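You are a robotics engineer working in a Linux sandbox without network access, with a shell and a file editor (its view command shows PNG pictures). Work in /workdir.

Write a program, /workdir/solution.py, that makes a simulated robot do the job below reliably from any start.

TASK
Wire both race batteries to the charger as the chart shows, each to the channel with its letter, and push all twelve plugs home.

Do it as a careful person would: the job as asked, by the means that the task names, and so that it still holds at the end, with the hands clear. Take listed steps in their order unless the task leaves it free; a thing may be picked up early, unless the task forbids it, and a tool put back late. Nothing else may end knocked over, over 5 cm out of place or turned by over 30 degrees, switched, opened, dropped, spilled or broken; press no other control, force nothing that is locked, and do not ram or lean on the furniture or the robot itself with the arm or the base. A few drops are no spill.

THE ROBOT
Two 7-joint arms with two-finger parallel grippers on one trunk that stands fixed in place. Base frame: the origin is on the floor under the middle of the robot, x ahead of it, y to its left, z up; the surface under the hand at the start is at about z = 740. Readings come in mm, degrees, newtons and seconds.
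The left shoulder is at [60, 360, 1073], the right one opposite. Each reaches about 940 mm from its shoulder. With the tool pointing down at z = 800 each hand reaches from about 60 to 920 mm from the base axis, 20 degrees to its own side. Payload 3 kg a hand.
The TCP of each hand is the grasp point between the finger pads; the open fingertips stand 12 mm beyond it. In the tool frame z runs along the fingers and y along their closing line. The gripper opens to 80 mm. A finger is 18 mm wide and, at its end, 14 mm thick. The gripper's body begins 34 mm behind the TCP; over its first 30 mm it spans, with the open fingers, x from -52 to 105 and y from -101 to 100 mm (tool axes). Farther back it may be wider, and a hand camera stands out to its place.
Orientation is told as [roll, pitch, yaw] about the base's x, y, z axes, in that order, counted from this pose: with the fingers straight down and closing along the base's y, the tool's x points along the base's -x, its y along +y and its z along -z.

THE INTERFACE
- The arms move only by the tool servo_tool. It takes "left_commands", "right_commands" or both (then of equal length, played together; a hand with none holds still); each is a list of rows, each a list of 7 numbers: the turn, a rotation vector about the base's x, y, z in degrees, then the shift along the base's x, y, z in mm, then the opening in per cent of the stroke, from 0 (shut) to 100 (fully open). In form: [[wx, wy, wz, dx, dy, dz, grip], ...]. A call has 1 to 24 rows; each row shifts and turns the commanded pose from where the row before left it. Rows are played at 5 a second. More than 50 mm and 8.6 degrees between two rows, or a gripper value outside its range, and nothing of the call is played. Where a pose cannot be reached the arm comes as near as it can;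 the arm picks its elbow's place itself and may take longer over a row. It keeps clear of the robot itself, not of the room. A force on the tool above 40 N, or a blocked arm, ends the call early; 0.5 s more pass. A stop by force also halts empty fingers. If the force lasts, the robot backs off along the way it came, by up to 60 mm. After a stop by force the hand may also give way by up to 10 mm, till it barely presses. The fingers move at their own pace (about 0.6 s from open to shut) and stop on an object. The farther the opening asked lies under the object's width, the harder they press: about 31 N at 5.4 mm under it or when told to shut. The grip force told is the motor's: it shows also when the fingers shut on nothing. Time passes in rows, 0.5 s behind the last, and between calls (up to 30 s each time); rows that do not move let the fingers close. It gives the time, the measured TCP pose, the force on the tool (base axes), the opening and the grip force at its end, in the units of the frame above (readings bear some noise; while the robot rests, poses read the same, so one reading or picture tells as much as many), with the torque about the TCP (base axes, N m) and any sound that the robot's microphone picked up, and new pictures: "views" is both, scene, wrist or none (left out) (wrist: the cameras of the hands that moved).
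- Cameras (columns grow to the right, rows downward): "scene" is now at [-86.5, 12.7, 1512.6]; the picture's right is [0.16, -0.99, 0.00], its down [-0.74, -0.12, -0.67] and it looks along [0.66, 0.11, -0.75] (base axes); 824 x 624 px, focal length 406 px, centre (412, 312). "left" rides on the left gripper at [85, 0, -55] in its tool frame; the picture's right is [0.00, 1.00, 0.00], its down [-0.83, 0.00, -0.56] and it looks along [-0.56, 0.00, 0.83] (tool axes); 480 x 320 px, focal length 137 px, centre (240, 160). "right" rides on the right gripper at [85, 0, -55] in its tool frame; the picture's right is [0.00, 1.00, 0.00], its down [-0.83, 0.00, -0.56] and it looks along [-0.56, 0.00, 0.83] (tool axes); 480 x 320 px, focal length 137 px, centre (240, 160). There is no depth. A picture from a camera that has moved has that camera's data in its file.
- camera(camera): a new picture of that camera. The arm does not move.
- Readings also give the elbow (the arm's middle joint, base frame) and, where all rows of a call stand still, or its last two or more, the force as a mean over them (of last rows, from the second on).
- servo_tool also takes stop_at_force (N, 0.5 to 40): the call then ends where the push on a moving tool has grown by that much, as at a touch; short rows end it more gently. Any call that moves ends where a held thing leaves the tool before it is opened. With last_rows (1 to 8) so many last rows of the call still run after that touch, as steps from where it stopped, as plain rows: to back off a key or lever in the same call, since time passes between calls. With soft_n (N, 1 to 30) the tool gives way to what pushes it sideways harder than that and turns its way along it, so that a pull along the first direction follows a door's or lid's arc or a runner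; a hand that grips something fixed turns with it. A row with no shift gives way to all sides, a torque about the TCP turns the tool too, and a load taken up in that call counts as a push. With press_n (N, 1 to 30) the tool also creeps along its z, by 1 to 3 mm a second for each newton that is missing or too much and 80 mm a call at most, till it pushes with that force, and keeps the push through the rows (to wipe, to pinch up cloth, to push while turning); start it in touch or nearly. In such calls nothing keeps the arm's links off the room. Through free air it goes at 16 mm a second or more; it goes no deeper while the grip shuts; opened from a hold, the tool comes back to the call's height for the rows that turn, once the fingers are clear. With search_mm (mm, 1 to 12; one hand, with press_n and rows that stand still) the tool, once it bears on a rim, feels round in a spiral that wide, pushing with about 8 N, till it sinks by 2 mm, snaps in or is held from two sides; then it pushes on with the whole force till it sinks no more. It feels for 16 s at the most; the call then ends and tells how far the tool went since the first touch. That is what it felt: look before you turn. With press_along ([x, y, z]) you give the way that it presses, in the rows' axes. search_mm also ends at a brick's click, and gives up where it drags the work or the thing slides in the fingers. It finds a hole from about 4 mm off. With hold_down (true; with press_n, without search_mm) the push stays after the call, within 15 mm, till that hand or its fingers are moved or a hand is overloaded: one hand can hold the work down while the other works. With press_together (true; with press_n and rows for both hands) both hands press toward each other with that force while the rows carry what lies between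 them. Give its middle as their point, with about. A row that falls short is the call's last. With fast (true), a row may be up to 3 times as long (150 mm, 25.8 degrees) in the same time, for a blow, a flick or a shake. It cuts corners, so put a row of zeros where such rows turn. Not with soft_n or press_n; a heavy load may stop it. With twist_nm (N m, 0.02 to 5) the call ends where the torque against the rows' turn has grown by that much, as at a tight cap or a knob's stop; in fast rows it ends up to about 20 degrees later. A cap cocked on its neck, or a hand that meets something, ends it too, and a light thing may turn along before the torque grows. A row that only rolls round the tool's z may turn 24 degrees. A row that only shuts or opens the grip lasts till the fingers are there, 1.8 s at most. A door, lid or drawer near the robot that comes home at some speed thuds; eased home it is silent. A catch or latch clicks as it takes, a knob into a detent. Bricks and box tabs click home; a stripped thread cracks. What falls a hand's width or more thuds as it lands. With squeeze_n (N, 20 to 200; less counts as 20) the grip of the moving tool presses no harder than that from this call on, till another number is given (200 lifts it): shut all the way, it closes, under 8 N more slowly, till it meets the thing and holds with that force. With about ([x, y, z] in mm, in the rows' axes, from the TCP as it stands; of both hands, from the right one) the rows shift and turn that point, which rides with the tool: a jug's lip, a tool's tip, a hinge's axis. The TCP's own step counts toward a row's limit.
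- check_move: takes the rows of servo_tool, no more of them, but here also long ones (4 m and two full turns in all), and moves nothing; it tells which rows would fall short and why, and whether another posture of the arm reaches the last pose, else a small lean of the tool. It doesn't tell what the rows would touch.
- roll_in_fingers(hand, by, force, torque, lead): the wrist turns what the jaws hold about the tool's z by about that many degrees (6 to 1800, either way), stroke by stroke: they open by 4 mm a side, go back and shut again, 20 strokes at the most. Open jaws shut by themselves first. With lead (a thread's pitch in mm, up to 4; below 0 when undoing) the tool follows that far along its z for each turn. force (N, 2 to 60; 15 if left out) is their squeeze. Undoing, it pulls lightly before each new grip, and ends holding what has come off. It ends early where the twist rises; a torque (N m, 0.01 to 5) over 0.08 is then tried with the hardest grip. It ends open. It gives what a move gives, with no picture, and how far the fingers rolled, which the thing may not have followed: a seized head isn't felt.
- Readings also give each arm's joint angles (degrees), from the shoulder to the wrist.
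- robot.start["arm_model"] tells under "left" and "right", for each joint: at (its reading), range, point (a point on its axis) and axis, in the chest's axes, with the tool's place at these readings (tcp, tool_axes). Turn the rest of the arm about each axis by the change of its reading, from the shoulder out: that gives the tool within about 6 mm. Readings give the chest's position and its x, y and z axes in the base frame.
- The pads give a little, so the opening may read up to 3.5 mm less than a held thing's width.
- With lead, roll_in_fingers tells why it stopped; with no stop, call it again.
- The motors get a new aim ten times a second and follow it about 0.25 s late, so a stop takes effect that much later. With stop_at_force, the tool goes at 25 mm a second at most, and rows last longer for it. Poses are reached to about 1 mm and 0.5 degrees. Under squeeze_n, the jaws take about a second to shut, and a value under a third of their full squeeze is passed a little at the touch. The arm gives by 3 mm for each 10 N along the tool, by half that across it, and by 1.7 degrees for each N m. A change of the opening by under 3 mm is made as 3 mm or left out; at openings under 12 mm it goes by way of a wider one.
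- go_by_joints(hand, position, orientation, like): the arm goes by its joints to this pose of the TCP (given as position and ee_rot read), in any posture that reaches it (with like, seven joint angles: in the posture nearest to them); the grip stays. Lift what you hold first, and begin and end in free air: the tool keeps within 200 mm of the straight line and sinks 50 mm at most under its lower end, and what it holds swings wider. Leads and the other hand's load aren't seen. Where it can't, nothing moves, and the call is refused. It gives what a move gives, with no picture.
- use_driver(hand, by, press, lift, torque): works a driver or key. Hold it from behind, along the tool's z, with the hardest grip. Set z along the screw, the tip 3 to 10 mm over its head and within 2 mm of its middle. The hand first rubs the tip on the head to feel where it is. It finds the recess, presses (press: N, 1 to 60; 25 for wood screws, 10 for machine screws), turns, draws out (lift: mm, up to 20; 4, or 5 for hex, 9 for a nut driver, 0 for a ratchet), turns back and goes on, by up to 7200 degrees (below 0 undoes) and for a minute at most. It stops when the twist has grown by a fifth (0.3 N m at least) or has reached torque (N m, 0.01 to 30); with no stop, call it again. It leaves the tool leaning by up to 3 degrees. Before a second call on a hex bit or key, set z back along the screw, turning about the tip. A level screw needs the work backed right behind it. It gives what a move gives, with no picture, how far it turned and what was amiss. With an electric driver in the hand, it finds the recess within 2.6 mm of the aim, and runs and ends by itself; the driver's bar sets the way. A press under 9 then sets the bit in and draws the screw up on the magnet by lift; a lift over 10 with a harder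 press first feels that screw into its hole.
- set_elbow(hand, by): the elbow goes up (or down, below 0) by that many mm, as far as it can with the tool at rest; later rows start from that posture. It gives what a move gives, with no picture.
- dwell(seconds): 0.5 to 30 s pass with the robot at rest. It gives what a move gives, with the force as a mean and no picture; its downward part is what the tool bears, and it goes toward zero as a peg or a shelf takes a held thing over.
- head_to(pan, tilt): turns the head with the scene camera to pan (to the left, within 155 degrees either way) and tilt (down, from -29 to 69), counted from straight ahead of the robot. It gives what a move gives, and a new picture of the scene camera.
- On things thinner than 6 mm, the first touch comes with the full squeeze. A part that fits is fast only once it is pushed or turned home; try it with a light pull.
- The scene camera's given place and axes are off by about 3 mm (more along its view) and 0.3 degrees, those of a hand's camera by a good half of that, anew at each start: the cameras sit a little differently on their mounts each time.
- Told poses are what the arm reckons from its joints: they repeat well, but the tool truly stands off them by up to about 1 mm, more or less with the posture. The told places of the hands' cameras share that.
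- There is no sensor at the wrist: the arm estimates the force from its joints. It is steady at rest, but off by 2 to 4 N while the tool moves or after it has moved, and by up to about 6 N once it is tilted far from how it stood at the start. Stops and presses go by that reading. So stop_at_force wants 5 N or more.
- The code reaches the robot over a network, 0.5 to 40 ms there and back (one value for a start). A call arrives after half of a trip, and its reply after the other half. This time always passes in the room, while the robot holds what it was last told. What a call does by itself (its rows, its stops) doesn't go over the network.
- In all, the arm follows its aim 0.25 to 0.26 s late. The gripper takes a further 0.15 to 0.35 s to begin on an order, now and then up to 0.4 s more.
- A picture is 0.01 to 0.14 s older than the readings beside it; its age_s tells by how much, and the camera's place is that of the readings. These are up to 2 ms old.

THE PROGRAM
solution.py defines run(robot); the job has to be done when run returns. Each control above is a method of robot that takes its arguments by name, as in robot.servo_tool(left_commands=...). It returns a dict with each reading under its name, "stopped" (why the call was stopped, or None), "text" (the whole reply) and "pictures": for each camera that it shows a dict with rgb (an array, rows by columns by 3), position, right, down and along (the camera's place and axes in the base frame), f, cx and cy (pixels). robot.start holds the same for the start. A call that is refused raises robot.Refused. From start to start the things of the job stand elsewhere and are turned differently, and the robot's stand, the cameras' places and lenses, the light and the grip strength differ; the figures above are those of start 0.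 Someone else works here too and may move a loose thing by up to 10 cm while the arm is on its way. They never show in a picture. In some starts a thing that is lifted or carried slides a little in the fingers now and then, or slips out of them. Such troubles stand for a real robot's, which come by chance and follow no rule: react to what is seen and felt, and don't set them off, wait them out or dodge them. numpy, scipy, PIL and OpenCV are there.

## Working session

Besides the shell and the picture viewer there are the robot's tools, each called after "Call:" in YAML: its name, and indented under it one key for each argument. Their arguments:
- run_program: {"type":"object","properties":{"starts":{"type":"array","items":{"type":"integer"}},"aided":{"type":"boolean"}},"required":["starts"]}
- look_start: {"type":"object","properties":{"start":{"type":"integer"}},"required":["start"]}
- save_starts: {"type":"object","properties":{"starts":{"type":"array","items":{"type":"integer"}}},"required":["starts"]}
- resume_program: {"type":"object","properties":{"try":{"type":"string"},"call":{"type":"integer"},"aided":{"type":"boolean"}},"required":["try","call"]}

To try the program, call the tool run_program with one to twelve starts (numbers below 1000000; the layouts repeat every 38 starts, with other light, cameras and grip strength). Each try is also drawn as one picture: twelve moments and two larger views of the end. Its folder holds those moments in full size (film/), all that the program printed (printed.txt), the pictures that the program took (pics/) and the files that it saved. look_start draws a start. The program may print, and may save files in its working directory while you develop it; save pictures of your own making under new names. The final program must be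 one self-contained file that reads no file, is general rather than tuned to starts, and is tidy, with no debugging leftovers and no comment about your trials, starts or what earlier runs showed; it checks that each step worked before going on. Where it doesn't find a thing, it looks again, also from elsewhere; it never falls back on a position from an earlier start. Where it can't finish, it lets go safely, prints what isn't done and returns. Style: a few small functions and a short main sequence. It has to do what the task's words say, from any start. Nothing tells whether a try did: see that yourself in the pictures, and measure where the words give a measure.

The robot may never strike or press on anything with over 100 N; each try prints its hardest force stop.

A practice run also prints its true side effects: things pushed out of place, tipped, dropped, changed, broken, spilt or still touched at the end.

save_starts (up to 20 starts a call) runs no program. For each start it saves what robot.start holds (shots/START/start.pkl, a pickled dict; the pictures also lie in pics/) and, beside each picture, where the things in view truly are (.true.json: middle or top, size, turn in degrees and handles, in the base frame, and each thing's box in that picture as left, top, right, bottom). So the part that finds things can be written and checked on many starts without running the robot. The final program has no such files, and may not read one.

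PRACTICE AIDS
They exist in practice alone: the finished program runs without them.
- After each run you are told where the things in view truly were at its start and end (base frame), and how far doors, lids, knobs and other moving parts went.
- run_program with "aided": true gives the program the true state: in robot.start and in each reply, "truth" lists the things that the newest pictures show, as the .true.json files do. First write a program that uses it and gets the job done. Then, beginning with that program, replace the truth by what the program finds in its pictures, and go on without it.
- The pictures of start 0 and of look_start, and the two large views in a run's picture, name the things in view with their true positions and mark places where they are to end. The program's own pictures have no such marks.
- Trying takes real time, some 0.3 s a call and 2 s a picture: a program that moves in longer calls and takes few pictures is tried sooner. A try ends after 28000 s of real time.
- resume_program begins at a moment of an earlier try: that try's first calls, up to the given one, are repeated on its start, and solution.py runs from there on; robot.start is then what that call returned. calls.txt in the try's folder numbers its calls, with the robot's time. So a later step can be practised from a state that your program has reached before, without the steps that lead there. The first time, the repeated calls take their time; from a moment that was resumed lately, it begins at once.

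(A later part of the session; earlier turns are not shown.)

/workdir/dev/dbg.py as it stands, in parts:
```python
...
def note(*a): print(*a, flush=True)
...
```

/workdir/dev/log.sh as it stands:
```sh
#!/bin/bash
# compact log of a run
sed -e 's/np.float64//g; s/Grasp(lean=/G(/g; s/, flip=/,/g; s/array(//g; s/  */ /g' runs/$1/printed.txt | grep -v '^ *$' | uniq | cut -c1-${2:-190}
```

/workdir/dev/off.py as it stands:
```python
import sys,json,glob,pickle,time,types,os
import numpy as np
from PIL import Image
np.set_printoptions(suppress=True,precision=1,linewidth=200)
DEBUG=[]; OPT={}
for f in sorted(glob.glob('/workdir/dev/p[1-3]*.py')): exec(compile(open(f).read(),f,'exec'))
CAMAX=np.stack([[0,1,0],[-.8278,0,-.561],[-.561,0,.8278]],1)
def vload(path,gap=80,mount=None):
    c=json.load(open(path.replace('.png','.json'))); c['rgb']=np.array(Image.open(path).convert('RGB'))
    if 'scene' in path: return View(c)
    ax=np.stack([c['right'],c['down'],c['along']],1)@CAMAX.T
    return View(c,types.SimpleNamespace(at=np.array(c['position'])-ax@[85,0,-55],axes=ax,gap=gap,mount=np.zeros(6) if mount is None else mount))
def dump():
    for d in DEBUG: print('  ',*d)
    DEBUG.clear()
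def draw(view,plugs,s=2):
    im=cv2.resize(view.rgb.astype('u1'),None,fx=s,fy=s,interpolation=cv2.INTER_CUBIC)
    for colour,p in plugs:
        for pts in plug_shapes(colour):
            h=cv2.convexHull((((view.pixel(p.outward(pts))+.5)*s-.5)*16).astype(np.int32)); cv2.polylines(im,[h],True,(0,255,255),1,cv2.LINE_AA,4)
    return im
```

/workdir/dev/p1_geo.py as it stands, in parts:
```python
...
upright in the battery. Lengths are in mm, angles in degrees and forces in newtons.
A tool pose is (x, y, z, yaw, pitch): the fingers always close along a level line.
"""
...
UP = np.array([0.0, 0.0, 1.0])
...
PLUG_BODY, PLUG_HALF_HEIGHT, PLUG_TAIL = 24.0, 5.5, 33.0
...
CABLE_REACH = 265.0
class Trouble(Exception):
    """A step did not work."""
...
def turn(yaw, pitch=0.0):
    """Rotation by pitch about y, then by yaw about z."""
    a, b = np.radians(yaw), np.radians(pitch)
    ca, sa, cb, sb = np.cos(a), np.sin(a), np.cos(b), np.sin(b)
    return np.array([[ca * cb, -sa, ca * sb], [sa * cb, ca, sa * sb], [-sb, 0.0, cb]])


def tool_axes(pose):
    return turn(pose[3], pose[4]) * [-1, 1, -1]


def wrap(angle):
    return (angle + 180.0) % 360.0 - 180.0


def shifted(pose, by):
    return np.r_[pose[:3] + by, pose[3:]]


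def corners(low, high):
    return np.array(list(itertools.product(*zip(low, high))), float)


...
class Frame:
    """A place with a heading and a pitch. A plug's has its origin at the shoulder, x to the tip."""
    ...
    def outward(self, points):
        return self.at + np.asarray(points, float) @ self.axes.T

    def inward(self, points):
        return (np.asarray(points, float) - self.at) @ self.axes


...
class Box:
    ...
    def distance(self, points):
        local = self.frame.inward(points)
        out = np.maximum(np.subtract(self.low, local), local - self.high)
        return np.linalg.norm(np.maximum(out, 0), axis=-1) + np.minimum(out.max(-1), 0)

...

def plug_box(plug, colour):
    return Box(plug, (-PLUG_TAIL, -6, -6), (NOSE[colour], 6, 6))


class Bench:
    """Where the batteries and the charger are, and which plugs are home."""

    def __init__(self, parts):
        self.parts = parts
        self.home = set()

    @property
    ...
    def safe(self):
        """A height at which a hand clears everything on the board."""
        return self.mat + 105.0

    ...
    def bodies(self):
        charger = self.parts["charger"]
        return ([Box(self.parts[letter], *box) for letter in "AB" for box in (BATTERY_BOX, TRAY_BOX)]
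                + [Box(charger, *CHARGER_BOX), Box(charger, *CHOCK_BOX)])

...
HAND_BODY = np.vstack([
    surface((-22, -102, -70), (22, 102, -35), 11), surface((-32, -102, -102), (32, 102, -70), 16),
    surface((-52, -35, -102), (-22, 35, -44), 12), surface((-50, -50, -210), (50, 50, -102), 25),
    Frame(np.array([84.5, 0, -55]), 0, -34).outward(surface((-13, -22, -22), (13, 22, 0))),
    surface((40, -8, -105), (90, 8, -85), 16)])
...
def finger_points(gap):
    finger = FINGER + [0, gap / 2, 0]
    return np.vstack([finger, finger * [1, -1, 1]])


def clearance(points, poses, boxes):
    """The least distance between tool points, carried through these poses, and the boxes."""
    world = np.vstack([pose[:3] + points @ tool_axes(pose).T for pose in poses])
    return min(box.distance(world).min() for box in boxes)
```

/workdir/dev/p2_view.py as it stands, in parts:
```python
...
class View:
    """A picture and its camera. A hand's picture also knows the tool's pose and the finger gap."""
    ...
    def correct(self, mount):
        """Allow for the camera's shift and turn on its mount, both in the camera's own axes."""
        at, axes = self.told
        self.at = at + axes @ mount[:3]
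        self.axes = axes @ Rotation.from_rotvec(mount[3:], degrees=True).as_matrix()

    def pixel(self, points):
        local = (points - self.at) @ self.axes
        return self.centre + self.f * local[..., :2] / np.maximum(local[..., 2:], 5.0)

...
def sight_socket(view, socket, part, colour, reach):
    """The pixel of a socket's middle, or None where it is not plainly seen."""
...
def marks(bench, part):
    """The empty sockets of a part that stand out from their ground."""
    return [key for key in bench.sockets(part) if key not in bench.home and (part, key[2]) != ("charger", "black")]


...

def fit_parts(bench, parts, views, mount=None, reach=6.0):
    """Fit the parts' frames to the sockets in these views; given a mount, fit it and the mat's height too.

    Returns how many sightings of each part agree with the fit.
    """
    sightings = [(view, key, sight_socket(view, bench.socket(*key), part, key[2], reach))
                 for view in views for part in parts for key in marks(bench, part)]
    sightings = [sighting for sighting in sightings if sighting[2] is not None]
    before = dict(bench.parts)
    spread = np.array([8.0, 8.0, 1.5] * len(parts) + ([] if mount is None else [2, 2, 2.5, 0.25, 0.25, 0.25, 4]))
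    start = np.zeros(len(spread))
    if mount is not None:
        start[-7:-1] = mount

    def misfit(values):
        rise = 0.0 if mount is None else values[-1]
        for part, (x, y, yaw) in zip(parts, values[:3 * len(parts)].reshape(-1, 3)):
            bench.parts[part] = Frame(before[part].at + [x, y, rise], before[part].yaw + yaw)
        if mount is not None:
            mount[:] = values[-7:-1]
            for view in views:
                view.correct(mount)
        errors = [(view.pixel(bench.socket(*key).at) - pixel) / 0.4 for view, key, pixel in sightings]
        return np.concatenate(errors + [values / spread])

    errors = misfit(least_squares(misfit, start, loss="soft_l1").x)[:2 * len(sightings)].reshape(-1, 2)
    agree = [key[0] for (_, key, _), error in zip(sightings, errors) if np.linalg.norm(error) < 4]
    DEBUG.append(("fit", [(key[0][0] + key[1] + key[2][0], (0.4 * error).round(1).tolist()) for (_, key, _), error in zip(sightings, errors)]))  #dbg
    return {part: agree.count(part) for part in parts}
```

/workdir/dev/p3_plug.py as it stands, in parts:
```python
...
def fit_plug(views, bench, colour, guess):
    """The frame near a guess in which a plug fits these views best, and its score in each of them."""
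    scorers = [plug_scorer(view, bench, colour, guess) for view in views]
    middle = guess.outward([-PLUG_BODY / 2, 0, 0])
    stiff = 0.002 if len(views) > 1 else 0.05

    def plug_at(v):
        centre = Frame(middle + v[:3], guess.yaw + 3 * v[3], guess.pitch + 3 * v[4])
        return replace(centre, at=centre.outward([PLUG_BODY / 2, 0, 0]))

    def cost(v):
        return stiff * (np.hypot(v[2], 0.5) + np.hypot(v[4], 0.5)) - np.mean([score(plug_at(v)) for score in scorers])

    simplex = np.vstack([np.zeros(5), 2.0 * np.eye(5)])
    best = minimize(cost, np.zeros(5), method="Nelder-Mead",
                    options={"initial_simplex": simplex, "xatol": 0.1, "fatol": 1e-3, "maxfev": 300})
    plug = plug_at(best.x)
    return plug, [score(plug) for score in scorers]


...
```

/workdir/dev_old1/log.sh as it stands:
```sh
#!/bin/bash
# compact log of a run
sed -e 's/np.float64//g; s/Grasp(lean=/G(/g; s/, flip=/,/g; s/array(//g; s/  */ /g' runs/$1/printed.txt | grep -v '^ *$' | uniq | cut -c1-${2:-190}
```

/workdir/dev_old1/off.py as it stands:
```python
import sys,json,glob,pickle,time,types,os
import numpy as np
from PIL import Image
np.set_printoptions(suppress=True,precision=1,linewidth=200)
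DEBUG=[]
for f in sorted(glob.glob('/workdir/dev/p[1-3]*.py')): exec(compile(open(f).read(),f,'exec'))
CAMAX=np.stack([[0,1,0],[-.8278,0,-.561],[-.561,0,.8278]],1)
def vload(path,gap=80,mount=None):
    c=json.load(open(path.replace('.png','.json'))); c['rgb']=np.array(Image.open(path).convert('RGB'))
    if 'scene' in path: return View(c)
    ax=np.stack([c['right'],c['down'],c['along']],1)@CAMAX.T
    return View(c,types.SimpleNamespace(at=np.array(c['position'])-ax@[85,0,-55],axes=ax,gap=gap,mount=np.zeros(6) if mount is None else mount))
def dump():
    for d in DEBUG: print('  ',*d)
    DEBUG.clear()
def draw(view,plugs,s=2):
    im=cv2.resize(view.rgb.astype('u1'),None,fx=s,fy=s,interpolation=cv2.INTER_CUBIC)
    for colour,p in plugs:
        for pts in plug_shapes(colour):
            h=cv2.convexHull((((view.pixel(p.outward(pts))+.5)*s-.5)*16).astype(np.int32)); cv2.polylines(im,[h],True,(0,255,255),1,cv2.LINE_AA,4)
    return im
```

```bash
cd /workdir; dev/log.sh 011_start1 220 | grep -v see# | head -24; for r in 012 013 014 015; do echo == $r; dev/log.sh ${r}_start1 200 | head -14; done
```

```text
options {'sides': 'A'}
survey 22.4 {'A': 14, 'B': 5, 'charger': 13} [ 0.8 0.9 -0.7 -0.1 0.1 0.1] {'A': ([597.8, 27.2, 774.7], (0.8)), 'B': ([600.1, -136.7, 774.7], (0.6)), 'charger': ([715.3, -34.9, 781.7], (0.7))}
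right 28.4 heard None stopped stopped in row 5 (right hand): the force on the tool changed by as much as was asked; the commanded pose now l [ 756.4 -134.1 822. ] [-0.6 0.9 1.2]
 short [ 756.6 -134.4 812.7 90.7 -45. ] [ 756.4 -134.1 822. ] 0.2 clock: 28.4 | left_position: [632.6, 57.7, 823.5] | left_ee_rot: [0.2, 0.2, -68.7] | left_wrist_force: [2.8, -1.1, 0.0] | left_torque: [0.09, 0.24, -0.01]
hold 29.5 [ 757. -134.1 821.8] [-8.2 -2.8 25.3]
plan ('charger', 'A', 'white') (G(0,False), [701.4, -7.1, 789.4, 0.7, 0. ])) None
take 37.2 G(0,False) [666.9 182.3 755.1] -89 -1 [1. 0.9]
 gripped 41.0 11.2 [-0.8 0.2 -0.6]
left 45.8 heard thud stopped stopped in row 16 (right hand): the force on the tool passed its limit at 40 N (the readings are from after th [680.1 -1.3 832.4] [ 0.4 -1.3 -0.4]
 short [681.4 -7.3 834.4 0.7 0. ] [680.1 -1.3 832.4] 1.9 clock: 45.8 | left_position: [680.1, -1.3, 832.4] | left_ee_rot: [1.0, 0.4, -0.8] | left_wrist_force: [0.4, -1.3, -0.4] | left_torque: [0.15, -0.03, -0.03] | left_
white plug of A: the left hand was stopped on its way
right 55.3 heard None stopped stopped in row 6 (right hand): the force on the tool changed by as much as was asked; the commanded pose now l [ 759. -134.6 821.9] [-0.1 0.2 0.1]
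 short [ 756.6 -134.4 812.7 90.7 -45. ] [ 759. -134.6 821.9] 0.3 clock: 55.3 | left_position: [680.1, -0.5, 831.7] | left_ee_rot: [0.0, 0.5, -0.3] | left_wrist_force: [1.8, -1.5, -0.8] | left_torque: [0.16, 0.15, -0.03] 
hold 56.4 [ 758.8 -134.6 821.8] [-4.8 0.1 20.1]
plan ('charger', 'A', 'white') None None
white plug of A: the plug lies where it cannot be gripped
 short [ 520. -430. 960. 30. 0.] [ 519.4 -430.2 949.3] 0.3 clock: 68.8 | left_position: [683.0, 134.7, 853.7] | left_ee_rot: [0.3, 20.0, -88.6] | left_wrist_force: [1.4, 0.2, -0.6] | left_torque: [0.03, 0.16, 0.02] | lef
Traceback (most recent call last):
 File "solution.py", line 952, in run
 _run(Spy(robot))
== 012
41.9 L [666.8, 184.2, 792.2] [0.2, -1.1, -88.6] [2.3, 0.4, 0.4] [324.9, 346.0, 1263.9] R [757.7, -134.1, 821.8] [-0.8, -45.1, 91.4] [-6.8, -1.8, 23.6] [360.0, -350.9, 1202.1] [-3.1, 52.7, 17.5, 83.9, 
44.5 L [674.5, 81.4, 829.5] [0.0, -0.9, -40.6] [1.4, 0.2, -2.0] [313.9, 280.1, 1262.0] R [757.8, -134.2, 821.8] [-0.9, -45.2, 91.5] [-9.3, -5.2, 32.6] [360.0, -350.9, 1202.1] [-3.1, 52.7, 17.6, 83.9, 
45.4 L [676.7, 51.5, 831.2] [-0.1, -0.5, -26.8] [0.5, 0.9, 0.6] [314.1, 260.0, 1252.0] R [757.8, -134.2, 821.9] [-0.9, -45.2, 91.5] [-4.2, -0.3, 23.2] [360.2, -352.1, 1201.9] [-3.1, 52.7, 17.6, 84.0, 
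46.3 L [677.2, 36.7, 831.7] [-0.2, -0.6, -20.1] [1.0, 0.0, 0.8] [313.9, 251.0, 1247.2] R [757.8, -134.2, 821.8] [-0.9, -45.1, 91.4] [-5.9, -3.6, 25.8] [359.9, -351.0, 1202.0] [-3.1, 52.7, 17.6, 84.0, 
47.7 L [679.0, 22.3, 832.1] [0.2, -0.5, -13.1] [1.1, 0.0, -1.9] [314.2, 240.1, 1239.9] R [757.9, -134.2, 821.8] [-0.9, -45.1, 91.4] [-6.2, -3.9, 25.8] [359.9, -351.0, 1202.0] [-3.1, 52.7, 17.6, 83.9, 
48.6 L [680.1, 7.5, 833.0] [0.1, -0.4, -6.3] [1.1, -0.1, -0.1] [313.1, 231.1, 1233.9] R [757.9, -134.2, 821.9] [-0.9, -45.1, 91.4] [-2.5, -1.0, 20.2] [359.9, -351.0, 1202.0] [-3.2, 52.7, 17.6, 83.9, 4
49.5 L [681.6, -7.3, 834.4] [0.0, 0.0, 0.5] [2.3, 1.1, -2.1] [313.2, 222.1, 1226.0] R [757.9, -134.2, 821.8] [-0.9, -45.1, 91.4] [2.5, 3.4, 12.5] [359.9, -351.0, 1202.0] [-3.1, 52.7, 17.6, 83.9, 43.7,
== 013
 STOP the force on the tool changed by as much as was asked; the 
r touch at [ 756.6 -134.2 821.9] [-0.1, -44.9, 90.6] err [0. 0. 0.] [0. 0. 0.] F [1.1 1.2 0.7] gap 0.0 23.4 t 11.3
pos 45 0 [756.5, -134.5, 821.9] mean [-1.2 0.7 7.3] sd [0.7 0.6 1.4] [6.3 6. 6.4 9.6 8.1]
pos 45 1 [756.6, -134.6, 821.9] mean [-2.1 -0. 10.6] sd [2. 1.6 3.1] [11.8 5.3 11.7 14.5 9.7]
pos 45 2 [756.9, -134.7, 821.9] mean [-2.4 0.3 13.6] sd [2.4 1.6 3.5] [14.7 16. 16.7 6.9 13.5]
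 STOP the force on the tool changed by as much as was asked; the 
r touch at [ 756.3 -127.2 822.1] [0.1, -35.4, 90.7] err [0. 0. 0.] [0. 0. 0.] F [0. 1.1 3. ] gap 0.0 23.5 t 28.3
pos 35 0 [756.0, -126.6, 822.1] mean [-1.1 0.4 8. ] sd [1.2 0.8 2.6] [10.3 11.9 6.6 5.6 5.6]
pos 35 1 [756.5, -126.7, 822.1] mean [-4.1 -0.2 14.7] sd [2.9 2.1 5. ] [13.8 22.9 15.7 7.2 14.1]
pos 35 2 [756.5, -126.7, 822.0] mean [-4.3 -1.7 18.2] sd [0.8 0.4 1.3] [20.6 16.9 17. 18.5 18. ]
 STOP the force on the tool changed by as much as was asked; the 
r touch at [ 756. -127.3 822.1] [0.1, -34.9, 90.7] err [0. 0. 0.] [0. 0. 0.] F [0.4 0.7 2.6] gap 0.0 23.5 t 46.9
hd 35 [757.0, -127.0, 821.9] mean [-6.7 -1.4 24.4] sd [1.6 1.2 2.4] [23.1 26.3 28.3 21.7 26.5 22.3 27.2 24.1 22.9 21.2]
 STOP the force on the tool changed by as much as was asked; the 
== 014
41.9 L [666.8, 184.2, 792.2] [0.2, -1.1, -88.6] [2.3, 0.4, 0.4] [324.9, 346.0, 1263.9] R [757.7, -134.1, 821.8] [-0.8, -45.1, 91.4] [-6.8, -1.8, 23.6] [360.0, -350.9, 1202.1] [-3.1, 52.7, 17.5, 83.9, 
42.6 L [667.3, 183.8, 791.5] [0.2, -1.1, -88.6] [1.1, -1.1, -0.3] [324.9, 346.0, 1263.9] R [756.4, -133.6, 827.6] [-0.5, -45.1, 91.2] [-0.1, 0.6, -1.1] [358.0, -352.1, 1207.0] [-3.2, 51.8, 17.7, 84.6,
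46.2 L [680.7, -8.1, 833.6] [0.0, -0.2, 0.4] [1.2, 0.1, -0.2] [313.1, 222.0, 1226.9] R [756.4, -133.7, 827.7] [-0.5, -45.2, 91.2] [0.6, 0.7, 0.3] [358.0, -352.1, 1207.0] [-3.3, 51.8, 17.7, 84.6, 43.7,
== 015
41.9 L [666.8, 184.2, 792.2] [0.2, -1.1, -88.6] [2.3, 0.4, 0.4] 11.2 R [757.7, -134.1, 821.8] [-0.8, -45.1, 91.4] [-6.8, -1.8, 23.6] [360.0, -350.9, 1202.1] None None
45.8 L [680.5, -7.8, 834.3] [0.1, -0.2, 0.3] [1.5, -0.3, -1.6] 11.2 R [757.8, -134.2, 821.8] [-0.9, -45.1, 91.5] [-6.6, -2.6, 26.1] [360.0, -350.9, 1202.1] None None
47.1 L [676.9, 39.4, 834.3] [0.0, 0.0, -20.8] [1.5, -1.1, -0.5] 11.2 R [757.8, -134.2, 821.8] [-0.9, -45.1, 91.5] [-2.5, 0.0, 21.7] [360.0, -350.9, 1202.1] None None
48.4 L [681.0, -6.9, 834.2] [-0.1, -0.1, 0.6] [1.7, 0.0, 0.0] 11.2 R [757.9, -134.2, 821.8] [-0.9, -45.0, 91.4] [2.5, 3.7, 13.0] [360.0, -350.9, 1202.1] None None
49.9 L [677.8, 39.7, 833.4] [-0.1, -0.2, -20.6] [1.1, -0.4, 1.1] 11.2 R [757.9, -134.2, 821.8] [-0.9, -45.2, 91.5] [-4.0, -1.0, 24.5] [360.1, -352.0, 1202.0] None None
51.2 L [680.8, -7.5, 834.7] [0.0, -0.2, 0.4] [0.9, 1.1, 0.4] 11.2 R [757.9, -134.2, 821.9] [-0.9, -45.1, 91.5] [-3.6, -0.2, 22.8] [360.1, -352.0, 1202.0] None None
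52.6 L [678.1, 40.1, 833.9] [0.0, -0.1, -20.7] [0.8, -1.1, 0.6] 11.2 R [758.0, -134.2, 821.8] [-0.9, -45.1, 91.5] [-0.7, 1.2, 20.0] [360.1, -352.0, 1202.0] None None
53.9 L [681.0, -7.2, 834.4] [-0.1, -0.1, 0.4] [2.7, 0.7, 0.1] 11.2 R [758.0, -134.2, 821.9] [-0.9, -45.1, 91.4] [-3.0, -1.2, 20.6] [360.1, -352.0, 1202.0] None None
56.0 L [678.0, 40.0, 833.2] [-0.1, -0.1, -20.7] [1.5, -0.9, -0.3] 11.2 R [758.1, -134.3, 821.8] [-0.9, -45.1, 91.5] [-5.6, -2.2, 25.3] [360.1, -352.0, 1202.0] None None
57.4 L [681.1, -7.9, 833.9] [0.0, -0.1, 0.4] [1.2, 0.6, 1.0] 11.2 R [758.1, -134.3, 821.8] [-0.9, -45.1, 91.4] [-5.7, -5.0, 28.7] [360.1, -352.0, 1202.0] None None
```

```bash
cd /workdir; cp -r dev dev_old2; python3 - <<'E'
import re
p='dev/p2_view.py'; s=open(p).read()
i=s.index('def fit_parts(')
s=s[:i]+'''def fit_parts(bench, groups, views, mount=None, reach=6.0):
    """Move each group of parts as one piece to fit its sockets in these views.

    Given a mount, fit it and the mat's height too. Returns how many sightings of each group agree with the fit.
    """
    sightings = [(view, key, sight_socket(view, bench.socket(*key), part, key[2], reach))
                 for view in views for part in bench.parts for key in marks(bench, part)]
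    sightings = [sighting for sighting in sightings if sighting[2] is not None]
    before = dict(bench.parts)
    spread = np.array([12.0, 8.0, 1.5] * len(groups) + ([] if mount is None else [2, 2, 2.5, 0.25, 0.25, 0.25, 4]))
    start = np.zeros(len(spread))
    if mount is not None:
        start[-7:-1] = mount

    def misfit(values):
        rise = 0.0 if mount is None else values[-1]
        for group, (x, y, yaw) in zip(groups, values[:3 * len(groups)].reshape(-1, 3)):
            middle = np.mean([before[part].at for part in group], axis=0)
            moved = Frame(middle + [x, y, rise], yaw)
            bench.parts.update({part: Frame(moved.outward(before[part].at - middle), before[part].yaw + yaw) for part in group})
        if mount is not None:
            mount[:] = values[-7:-1]
            for view in views:
                view.correct(mount)
        errors = [(view.pixel(bench.socket(*key).at) - pixel) / 0.4 for view, key, pixel in sightings]
        return np.concatenate(errors + [values / spread])

    errors = misfit(least_squares(misfit, start, loss="soft_l1").x)[:2 * len(sightings)].reshape(-1, 2)
    agree = [key[0] for (_, key, _), error in zip(sightings, errors) if np.linalg.norm(error) < 4]
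    DEBUG.append(("fit", [(key[0][0] + key[1] + key[2][0], (0.4 * error).round(1).tolist()) for (_, key, _), error in zip(sightings, errors)]))  #dbg
    return [sum(part in group for part in agree) for group in groups]
'''
open(p,'w').write(s)

p='dev/p1_geo.py'; s=open(p).read()
s=s.replace('''    def __init__(self, parts):
        self.parts = parts
        self.home = set()
''','''    def __init__(self, parts, home):
        self.parts, self.home = dict(parts), home
''').replace('''        """A height at which a hand clears everything on the board."""
        return self.mat + 105.0''','''        """A height at which a hand clears everything on the board."""
        return self.mat + 125.0''')
s=s.replace('''def plug_box(plug, colour):''','''def swivelled(plug, yaw, pitch=0.0):
    """A plug turned by these angles about the middle of its body."""
    middle = Frame(plug.outward([-PLUG_BODY / 2, 0, 0]), plug.yaw + yaw, plug.pitch + pitch)
    return replace(middle, at=middle.outward([PLUG_BODY / 2, 0, 0]))


def plug_box(plug, colour):''')
open(p,'w').write(s)

p='dev/p3_plug.py'; s=open(p).read()
s=s.replace('''    middle = guess.outward([-PLUG_BODY / 2, 0, 0])
''','').replace('''        centre = Frame(middle + v[:3], guess.yaw + 3 * v[3], guess.pitch + 3 * v[4])
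        return replace(centre, at=centre.outward([PLUG_BODY / 2, 0, 0]))
''','''        return swivelled(replace(guess, at=guess.at + v[:3]), 3 * v[3], 3 * v[4])
''')
open(p,'w').write(s)
E
cat > dev/p4_hand.py <<'E'


# ---------------------------------------------------------------- moving a hand

class Hand:
    """One arm: its last readings, the pose that it was last told, and its moves."""

    def __init__(self, robot, side):
        self.robot, self.side = robot, side
        self.sign = 1 if side == "left" else -1
        self.mount = np.zeros(6)
        self.clicked = False
        self.read(robot.start)
        self.grip = 100.0
        self.aim = np.r_[self.at, -60.0 * self.sign, 0]
        self.resync()

    def read(self, reply):
        self.at = np.array(reply[f"{self.side}_position"], float)
        self.axes = Rotation.from_euler("xyz", reply[f"{self.side}_ee_rot"], degrees=True).as_matrix() * [-1, 1, -1]
        self.gap = reply[f"{self.side}_finger_gap"]
        self.force = np.array(reply[f"{self.side}_wrist_force"], float)
        self.clicked |= "snap" in str(reply.get("heard"))
        self.clock = reply["clock"]  #dbg
        if reply.get("heard") not in (None, "snap") or (reply.get("stopped") and "as much as was asked" not in reply["stopped"]): note("  !", self.side, reply["clock"], "heard", reply.get("heard"), str(reply.get("stopped"))[11:85], self.at, self.force)  #dbg

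    def resync(self):
        """Take the measured pose as the one that the next rows start from."""
        yaw = self.aim[3] + wrap(np.degrees(np.arctan2(-self.axes[0, 1], self.axes[1, 1])) - self.aim[3])
        ahead, _, up = self.axes[:, 2] @ turn(yaw)
        self.aim, self.aim_axes = np.r_[self.at, yaw, np.degrees(np.arctan2(-ahead, -up))], self.axes

    def wound(self, pose):
        """The same pose, with its yaw counted within the wrist's range."""
        middle = -60.0 * self.sign
        return np.r_[pose[:3], middle + wrap(pose[3] - middle), pose[4]]

    def steps(self, path, pace, swing=7.0):
        poses = []
        for start, end in zip([self.aim, *path], path):
            change = end - start
            count = int(np.ceil(max(np.linalg.norm(change[:3]) / pace, np.linalg.norm(change[3:]) / swing, 0.1)))
            poses += [start + change * k / count for k in range(1, count + 1)]
        return poses

    def commands(self, poses):
        rows, at, axes = [], self.aim[:3], self.aim_axes
        for pose in poses:
            turned = Rotation.from_matrix(tool_axes(pose) @ axes.T).as_rotvec(degrees=True)
            rows.append(np.r_[turned, pose[:3] - at, self.grip].tolist())
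            at, axes = pose[:3], tool_axes(pose)
        return {f"{self.side}_commands": rows}

    def reaches(self, *path):
        reply = self.robot.check_move(**self.commands(self.steps(path, 400.0, 70.0)[:24]))
        if "every row is in reach" not in reply["text"]: note("   unreachable", reply["text"][:110])  #dbg
        return "every row is in reach" in reply["text"]

    def play(self, poses, **options):
        """Go through these poses, one to a row. Returns whether nothing stopped the hand."""
        for first in range(0, len(poses), 24):
            part = poses[first:first + 24]
            reply = self.robot.servo_tool(**self.commands(part), **options)
            self.read(reply)
            self.aim, self.aim_axes = part[-1], tool_axes(part[-1])
            off = np.degrees(Rotation.from_matrix(self.axes @ self.aim_axes.T).magnitude())
            if reply["stopped"] or "press_n" in options or np.linalg.norm(self.at - self.aim[:3]) > 14 or off > 5:
                if not reply["stopped"] and "press_n" not in options: note("   short", self.aim, self.at, round(off, 1))  #dbg
                self.resync()
                return False
        return True

    def move(self, *path, pace=40.0):
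        if not self.play(self.steps(path, pace)):
            raise Trouble(f"the {self.side} hand was stopped on its way")

    def settle(self, pose):
        """Go to a pose and take out what the arm misses it by."""
        self.move(pose, pace=20.0)
        if np.linalg.norm(pose[:3] - self.at) > 0.4:
            self.move(shifted(self.aim, pose[:3] - self.at))

    def feel(self, shift, force, pace=3.0):
        """Shift the tool slowly till it meets this force. Returns whether it went the whole way."""
        return self.play(self.steps([shifted(self.aim, shift)], pace), stop_at_force=force)

    def press(self, direction, force, **options):
        self.play([self.aim] * 3, press_n=force, press_along=[float(part) for part in direction], **options)

    def jaws(self, gap):
        self.grip = gap / 0.8
        self.play([self.aim])

    def look(self):
        self.play([self.aim])
        return View(self.robot.camera(camera=self.side)["pictures"][self.side], self)

    def rise(self, height):
        """Go up to a height in free air. Where a lead catches the hand, slip out of it sideways."""
        for heading in (90, 180, -90, 0):
            if self.aim[2] > height - 1 or self.feel(UP * (height - self.aim[2]), 9.0, pace=5.0):
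                return self.resync()
            note("   caught", self.clock, self.at, self.force)  #dbg
            self.feel(-12 * UP, 9.0, pace=5.0)
            self.feel(45 * turn(heading * self.sign)[:, 0], 9.0, pace=5.0)
        raise Trouble(f"the {self.side} hand is caught")

    def travel(self, pose, height, pace=40.0):
        """Go to a pose by way of a safe height."""
        self.move(*self.route(self.aim, pose, height), pace=pace)

    @staticmethod
    def route(start, end, height):
        return [raised(start, height), raised(end, height), end]
E
python3 - <<'E'
p='/workdir/dev/p1_geo.py'; s=open(p).read()
s=s.replace('''def corners(low, high):''','''def raised(pose, height):
    return shifted(pose, UP * max(height - pose[2], 0))


def backed(pose, by):
    """A pose drawn back along the fingers."""
    return shifted(pose, -by * tool_axes(pose)[:, 2])


def corners(low, high):''',1)
open(p,'w').write(s)
E
cat > dev/p5_plan.py <<'E'


# ---------------------------------------------------------------- choosing grasps

CAGE_GAP, RELEASE_GAP = 17.0, 19.0


@dataclass(frozen=True)
class Grasp:
    """How the fingers take a plug.

    They lean toward its tip; with flip the camera is at the tip's end; they turn it by skew as they close.
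    """
    lean: float
    flip: bool
    skew: float = 0.0

    @property
    def gap(self):
        return 25.0 + abs(self.skew) / 4

    def pose(self, plug):
        sin, cos = np.sin(np.radians(self.lean)), np.cos(np.radians(self.lean))
        at = plug.outward([-4.5 - 12 * max(sin, 0) - 9 * cos, 0, 12 * cos + 9 * abs(sin) - PLUG_HALF_HEIGHT + 1.2])
        if self.flip:
            return np.r_[at, plug.yaw + 180, self.lean - plug.pitch]
        return np.r_[at, plug.yaw, plug.pitch - self.lean]

    def pick(self, hand, plug):
        """The pose in which the open fingers stand astride a lying plug."""
        return hand.wound(self.pose(swivelled(plug, self.skew)))


@dataclass
class Plan:
    """The grasp that seats a plug, its seat pose and, if it is needed, a first grasp that brings the plug to a better place."""
    grasp: Grasp
    seat: np.ndarray
    first: Grasp = None
    place: Frame = None


CHARGER_GRASPS = [Grasp(0, False), Grasp(15, False), Grasp(0, True)]
BATTERY_GRASPS = [Grasp(45, True), Grasp(50, True), Grasp(40, True)]
FIRST_GRASPS = [Grasp(lean, flip, skew) for lean in (0, 15, 30, -15) for flip in (True, False)
                for skew in (0, -15, 15, -30, 30, -42, 42)]


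def room(poses, gap, obstacles):
    """How much room the hand has to spare in these poses; below zero it is too tight."""
    fingers = clearance(finger_points(gap), poses, obstacles)
    return min(clearance(HAND_BODY, poses, obstacles) - 3.0, 6.0) if fingers > 0.3 else -1.0


def seat_poses(hand, bench, key, grasp, facing, rolled=False):
    """The poses in which a grasp has a plug home in its socket; roomy ones with about this yaw come first."""
    socket, obstacles = bench.socket(*key), bench.obstacles()
    if key[0] == "charger":
        spins = [0]
    elif key[2] == "white":
        spins = [90, 270] if rolled else [0, 180]
    else:
        spins = range(0, 360, 15)
    poses = [hand.wound(grasp.pose(replace(socket, yaw=socket.yaw + spin))) for spin in spins]
    seats = [(room([pose, backed(pose, 12)], RELEASE_GAP, obstacles), pose) for pose in poses]
    seats.sort(key=lambda seat: abs(seat[1][3] - facing) / 10 - seat[0])
    return [pose for spare, pose in seats if spare >= 0]


def free_places(hand, bench, key, plug, clutter):
    """Places on the mat that a plug could be brought to, the nearest first."""
    board, solids = bench.board, bench.bodies() + clutter
    spots = np.array(list(itertools.product(range(-100, 131, 10), range(170, 301, 10), range(-120, 121, 15))), float)
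    spots[:, 1:] *= hand.sign
    if key[0] != "charger":
        tether = board.inward(bench.socket("charger", *key[1:]).at)
        spots = spots[np.linalg.norm(spots[:, :2] - tether[:2], axis=1) < CABLE_REACH]
    far = np.linalg.norm(spots[:, :2] - board.inward(plug.at)[:2], axis=1) + 0.5 * abs(wrap(spots[:, 2] + board.yaw - plug.yaw))
    line = np.linspace([-50, 0, 0], [20, 0, 0], 8)
    for x, y, yaw in spots[np.argsort(far)]:
        place = Frame(board.outward([x, y, PLUG_HALF_HEIGHT]), board.yaw + yaw)
        if min(box.distance(place.outward(line)).min() for box in solids) > 12:
            yield place


def plans(hand, bench, key, plug, clutter, facing):
    """Ways to bring a plug from where it lies into its socket, the simplest first."""
    obstacles = bench.obstacles() + clutter
    seats = {grasp: seat_poses(hand, bench, key, grasp, facing)[:2]
             for grasp in (CHARGER_GRASPS if key[0] == "charger" else BATTERY_GRASPS)}

    def spare(grasp, lying):
        return room([grasp.pick(hand, lying)], grasp.gap, obstacles)

    for skew, grasp in itertools.product((0, -15, 15), seats):
        if spare(replace(grasp, skew=skew), plug) >= 1.5:
            yield from (Plan(replace(grasp, skew=skew), seat) for seat in seats[grasp])
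    firsts = [(abs(first.skew) / 10 + abs(first.lean - 10) / 20 - spare(first, plug), first)
              for first in FIRST_GRASPS if spare(first, plug) >= 0]
    for grasp in seats if firsts else ():
        places = (place for place in free_places(hand, bench, key, plug, clutter) if spare(grasp, place) >= 3)
        for place in itertools.islice(places, 3):
            fitting = [(cost + 10 * (first.flip != grasp.flip), first) for cost, first in firsts
                       if spare(replace(first, skew=0), place) >= 0]
            for _, first in sorted(fitting, key=lambda pair: pair[0])[:2]:
                yield from (Plan(grasp, seat, first, place) for seat in seats[grasp])


def choose_plan(hand, bench, key, plug, clutter, facing):
    """The first plan whose poses the arm can reach."""
    for plan in itertools.islice(plans(hand, bench, key, plug, clutter, facing), 24):
        stops = [plan.first.pick(hand, plug), plan.grasp.pick(hand, plan.place)] if plan.first else [plan.grasp.pick(hand, plug)]
        stops.append(plan.seat)
        if hand.reaches(*[pose for leg in zip([hand.aim, *stops], stops) for pose in hand.route(*leg, bench.safe)]):
            return plan
    raise Trouble("the plug lies where it cannot be gripped")
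E
cat > dev/t2.py <<'E'
exec(open('/workdir/dev/off.py').read())
for f in ('p4_hand','p5_plan'): exec(open(f'/workdir/dev/{f}.py').read())
b=Bench({'A':Frame(np.array([614.,66,774.3]),0),'B':Frame(np.array([614.,-98,774.3]),0),'charger':Frame(np.array([733.,0,781.3]),0)},set())
h=Hand.__new__(Hand); h.sign=1
def lying(x,y,yaw,c='red'):
    return Frame(Frame(b.board.outward([x,y,5.5]),yaw).outward([9.5,0,0]),yaw)
def show(key,x,y,yaw,clutter=[]):
    t=time.time(); p=next(plans(h,b,key,lying(x,y,yaw),[plug_box(lying(*c),'red') for c in clutter],-90*h.sign),None)
    print(key,x,y,yaw,'->',p and (p.grasp,p.seat[3].round(),p.first,p.place and (b.board.inward(p.place.outward([-9.5,0,0]))[:2].round(),p.place.yaw)),'%.2f'%(time.time()-t))
if __name__=='__main__':
  print(b.board)
  b.home|={('charger','A','white')}; show(('A','A','white'),2,187,31,[(-112,215,-90),(-70,215,-90),(83,215,-90),(125,215,-90)])
  b.home|={('A','A','white'),('charger','A','black')}; show(('A','A','black'),74,204,14,[(-112,215,-90),(-70,215,-90)])
  b.home|={('A','A','black'),('charger','A','red')}; show(('A','A','red'),-34,186,18)
  b.home|={('A','A','red'),('charger','B','red')}; h.sign=-1; show(('B','B','red'),23,-193,-9,[(-112,-215,90),(-70,-215,90),(83,-215,90),(125,-215,90)])
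  b.home|={('B','B','red'),('charger','B','white')}; show(('B','B','white'),60,-207,-12,[(-112,-215,90),(-70,-215,90)])
  b.home|={('B','B','white'),('charger','B','black')}; show(('B','B','black'),-35,-202,-26)
E
python3 dev/t2.py | sed 's/np.float64//g; s/Grasp(lean=/G(/g; s/, flip=/,/g; s/, skew=/,/g; s/array//g'
```

```text
Frame(at=([700. ,   2. , 749.3]), yaw=0.0, pitch=0.0)
('A', 'A', 'white') 2 187 31 -> (G(45,True,0.0), (-90.0), G(15,True,-30), (([ 20., 200.]), (0.0))) 0.50
('A', 'A', 'black') 74 204 14 -> (G(45,True,0.0), (0.0), G(30,True,-42), (([ 71., 212.]), (-15.0))) 0.35
('A', 'A', 'red') -34 186 18 -> (G(45,True,0.0), (-90.0), G(15,True,0), (([-38., 195.]), (-30.0))) 0.53
('B', 'B', 'red') 23 -193 -9 -> (G(40,True,0), (30.0), None, None) 0.27
('B', 'B', 'white') 60 -207 -12 -> (G(45,True,0.0), (90.0), G(30,True,30), (([  61., -212.]), (15.0))) 0.31
('B', 'B', 'black') -35 -202 -26 -> (G(45,True,0.0), (90.0), G(15,True,0), (([ -38., -215.]), (30.0))) 0.85
```

```bash
cd /workdir; python3 - <<'E'
p='dev/p1_geo.py'; s=open(p).read()
s=s.replace("A tool pose is (x, y, z, yaw, pitch): the fingers always close along a level line.","A tool pose is (x, y, z, yaw, pitch, roll); pitch turns the tool about the fingers' closing line.")
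s=s.replace('''    return turn(pose[3], pose[4]) * [-1, 1, -1]''','''    return Rotation.from_euler("ZXY", pose[[3, 5, 4]], degrees=True).as_matrix() * [-1, 1, -1]''')
open(p,'w').write(s)
p='dev/p4_hand.py'; s=open(p).read()
s=s.replace('''        self.aim = np.r_[self.at, -60.0 * self.sign, 0]
''','')
s=s.replace('''        yaw = self.aim[3] + wrap(np.degrees(np.arctan2(-self.axes[0, 1], self.axes[1, 1])) - self.aim[3])
        ahead, _, up = self.axes[:, 2] @ turn(yaw)
        self.aim, self.aim_axes = np.r_[self.at, yaw, np.degrees(np.arctan2(-ahead, -up))], self.axes
''','''        yaw, roll, pitch = Rotation.from_matrix(self.axes * [-1, 1, -1]).as_euler("ZXY", degrees=True)
        self.aim = self.wound(np.r_[self.at, yaw, pitch, roll])
''')
s=s.replace("wrap(pose[3] - middle), pose[4]]","wrap(pose[3] - middle), pose[4:]]")
s=s.replace("[], self.aim[:3], self.aim_axes","[], self.aim[:3], tool_axes(self.aim)")
s=s.replace("self.aim, self.aim_axes = part[-1], tool_axes(part[-1])","self.aim = part[-1]").replace("self.axes @ self.aim_axes.T","self.axes @ tool_axes(self.aim).T")
open(p,'w').write(s)
p='dev/p5_plan.py'; s=open(p).read()
i=s.index('@dataclass(frozen=True)'); j=s.index('@dataclass\nclass Plan')
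s=s[:i]+'''@dataclass(frozen=True)
class Grasp:
    """How the fingers take a plug.

    They lean toward its tip, and with flip the camera is at the tip's end. Where room is short,
    they are rolled about the plug's axis or skewed about the upright.
    """
    lean: float
    flip: bool
    roll: float = 0.0
    skew: float = 0.0

    @property
    def gap(self):
        return 24.0 + abs(self.skew) / 4

    def pose(self, plug):
        plug = swivelled(plug, self.skew)
        sin, cos, tilt = np.sin(np.radians(self.lean)), np.cos(np.radians(self.lean)), np.tan(np.radians(self.roll))
        height = 12 * cos + 9 * abs(sin) + (self.gap / 2 + 14) * abs(tilt) + 1.2 - PLUG_HALF_HEIGHT
        at = plug.outward([-4.5 - 12 * max(sin, 0) - 9 * cos, -height * tilt, height])
        if self.flip:
            return np.r_[at, plug.yaw + 180, self.lean - plug.pitch, -self.roll]
        return np.r_[at, plug.yaw, plug.pitch - self.lean, self.roll]

    def pick(self, hand, plug):
        return hand.wound(self.pose(plug))


'''+s[j:]
s=s.replace('''FIRST_GRASPS = [Grasp(lean, flip, skew) for lean in (0, 15, 30, -15) for flip in (True, False)
                for skew in (0, -15, 15, -30, 30, -42, 42)]''','''FIRST_GRASPS = [Grasp(*choice) for choice in itertools.product((0, 15, 30, -15), (True, False), (0, -8, 8), (0, -15, 15, -30, 30))]''')
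i=s.index('    def spare(grasp, lying)'); j=s.index('def choose_plan')
s=s[:i]+'''    def spare(grasp, lying):
        pick = grasp.pick(hand, lying)
        return room([pick], grasp.gap, obstacles) if -203 < hand.sign * pick[3] < 100 else -1.0

    for grasp in seats:
        if plug.at[2] < bench.mat + RAISED and spare(grasp, plug) >= 1.5:
            yield from (Plan(grasp, seat) for seat in seats[grasp][:1])
    firsts = [(spare(first, plug), first) for first in FIRST_GRASPS]
    firsts = [(abs(first.roll) / 4 + first.skew ** 2 / 100 + abs(first.lean - 10) / 20 - free, first) for free, first in firsts if free >= 0]
    for grasp in seats if firsts else ():
        places = (place for place in free_places(hand, bench, key, plug, clutter) if spare(grasp, place) >= 3)
        for place in itertools.islice(places, 3):
            ranked = sorted(firsts, key=lambda pair: pair[0] + 10 * (pair[1].flip != grasp.flip))
            for first in itertools.islice((first for _, first in ranked if spare(replace(first, skew=0), place) >= 0), 2):
                yield from (Plan(grasp, seat, first, place) for seat in seats[grasp])


'''+s[j:]
s=s.replace("CAGE_GAP, RELEASE_GAP = 17.0, 19.0","CAGE_GAP, RELEASE_GAP = 17.0, 19.0\nRAISED = 14.0  # a plug whose axis is higher above the mat than this lies on something")
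open(p,'w').write(s)
E
sed -i 's/np.float64//g' dev/t2.py; python3 dev/t2.py | sed 's/np.float64//g; s/Grasp(lean=/G(/g; s/, flip=/,/g; s/, skew=/,/g; s/, roll=/,/g; s/array//g'
```

```text
Frame(at=([700. ,   2. , 749.3]), yaw=0.0, pitch=0.0)
('A', 'A', 'white') 2 187 31 -> (G(45,True,0.0,0.0), (-90.0), G(15,True,-8,0), (([ 20., 200.]), (0.0))) 0.55
('A', 'A', 'black') 74 204 14 -> (G(45,True,0.0,0.0), (0.0), G(0,True,-8,0), (([ 71., 212.]), (-15.0))) 0.52
('A', 'A', 'red') -34 186 18 -> (G(45,True,0.0,0.0), (-90.0), G(15,True,0,0), (([-19., 218.]), (15.0))) 0.72
('B', 'B', 'red') 23 -193 -9 -> (G(40,True,0.0,0.0), (30.0), None, None) 0.37
('B', 'B', 'white') 60 -207 -12 -> (G(45,True,0.0,0.0), (90.0), G(0,True,8,0), (([  61., -212.]), (15.0))) 0.59
('B', 'B', 'black') -35 -202 -26 -> (G(45,True,0.0,0.0), (90.0), G(15,True,0,0), (([ -49., -212.]), (15.0))) 1.01
```

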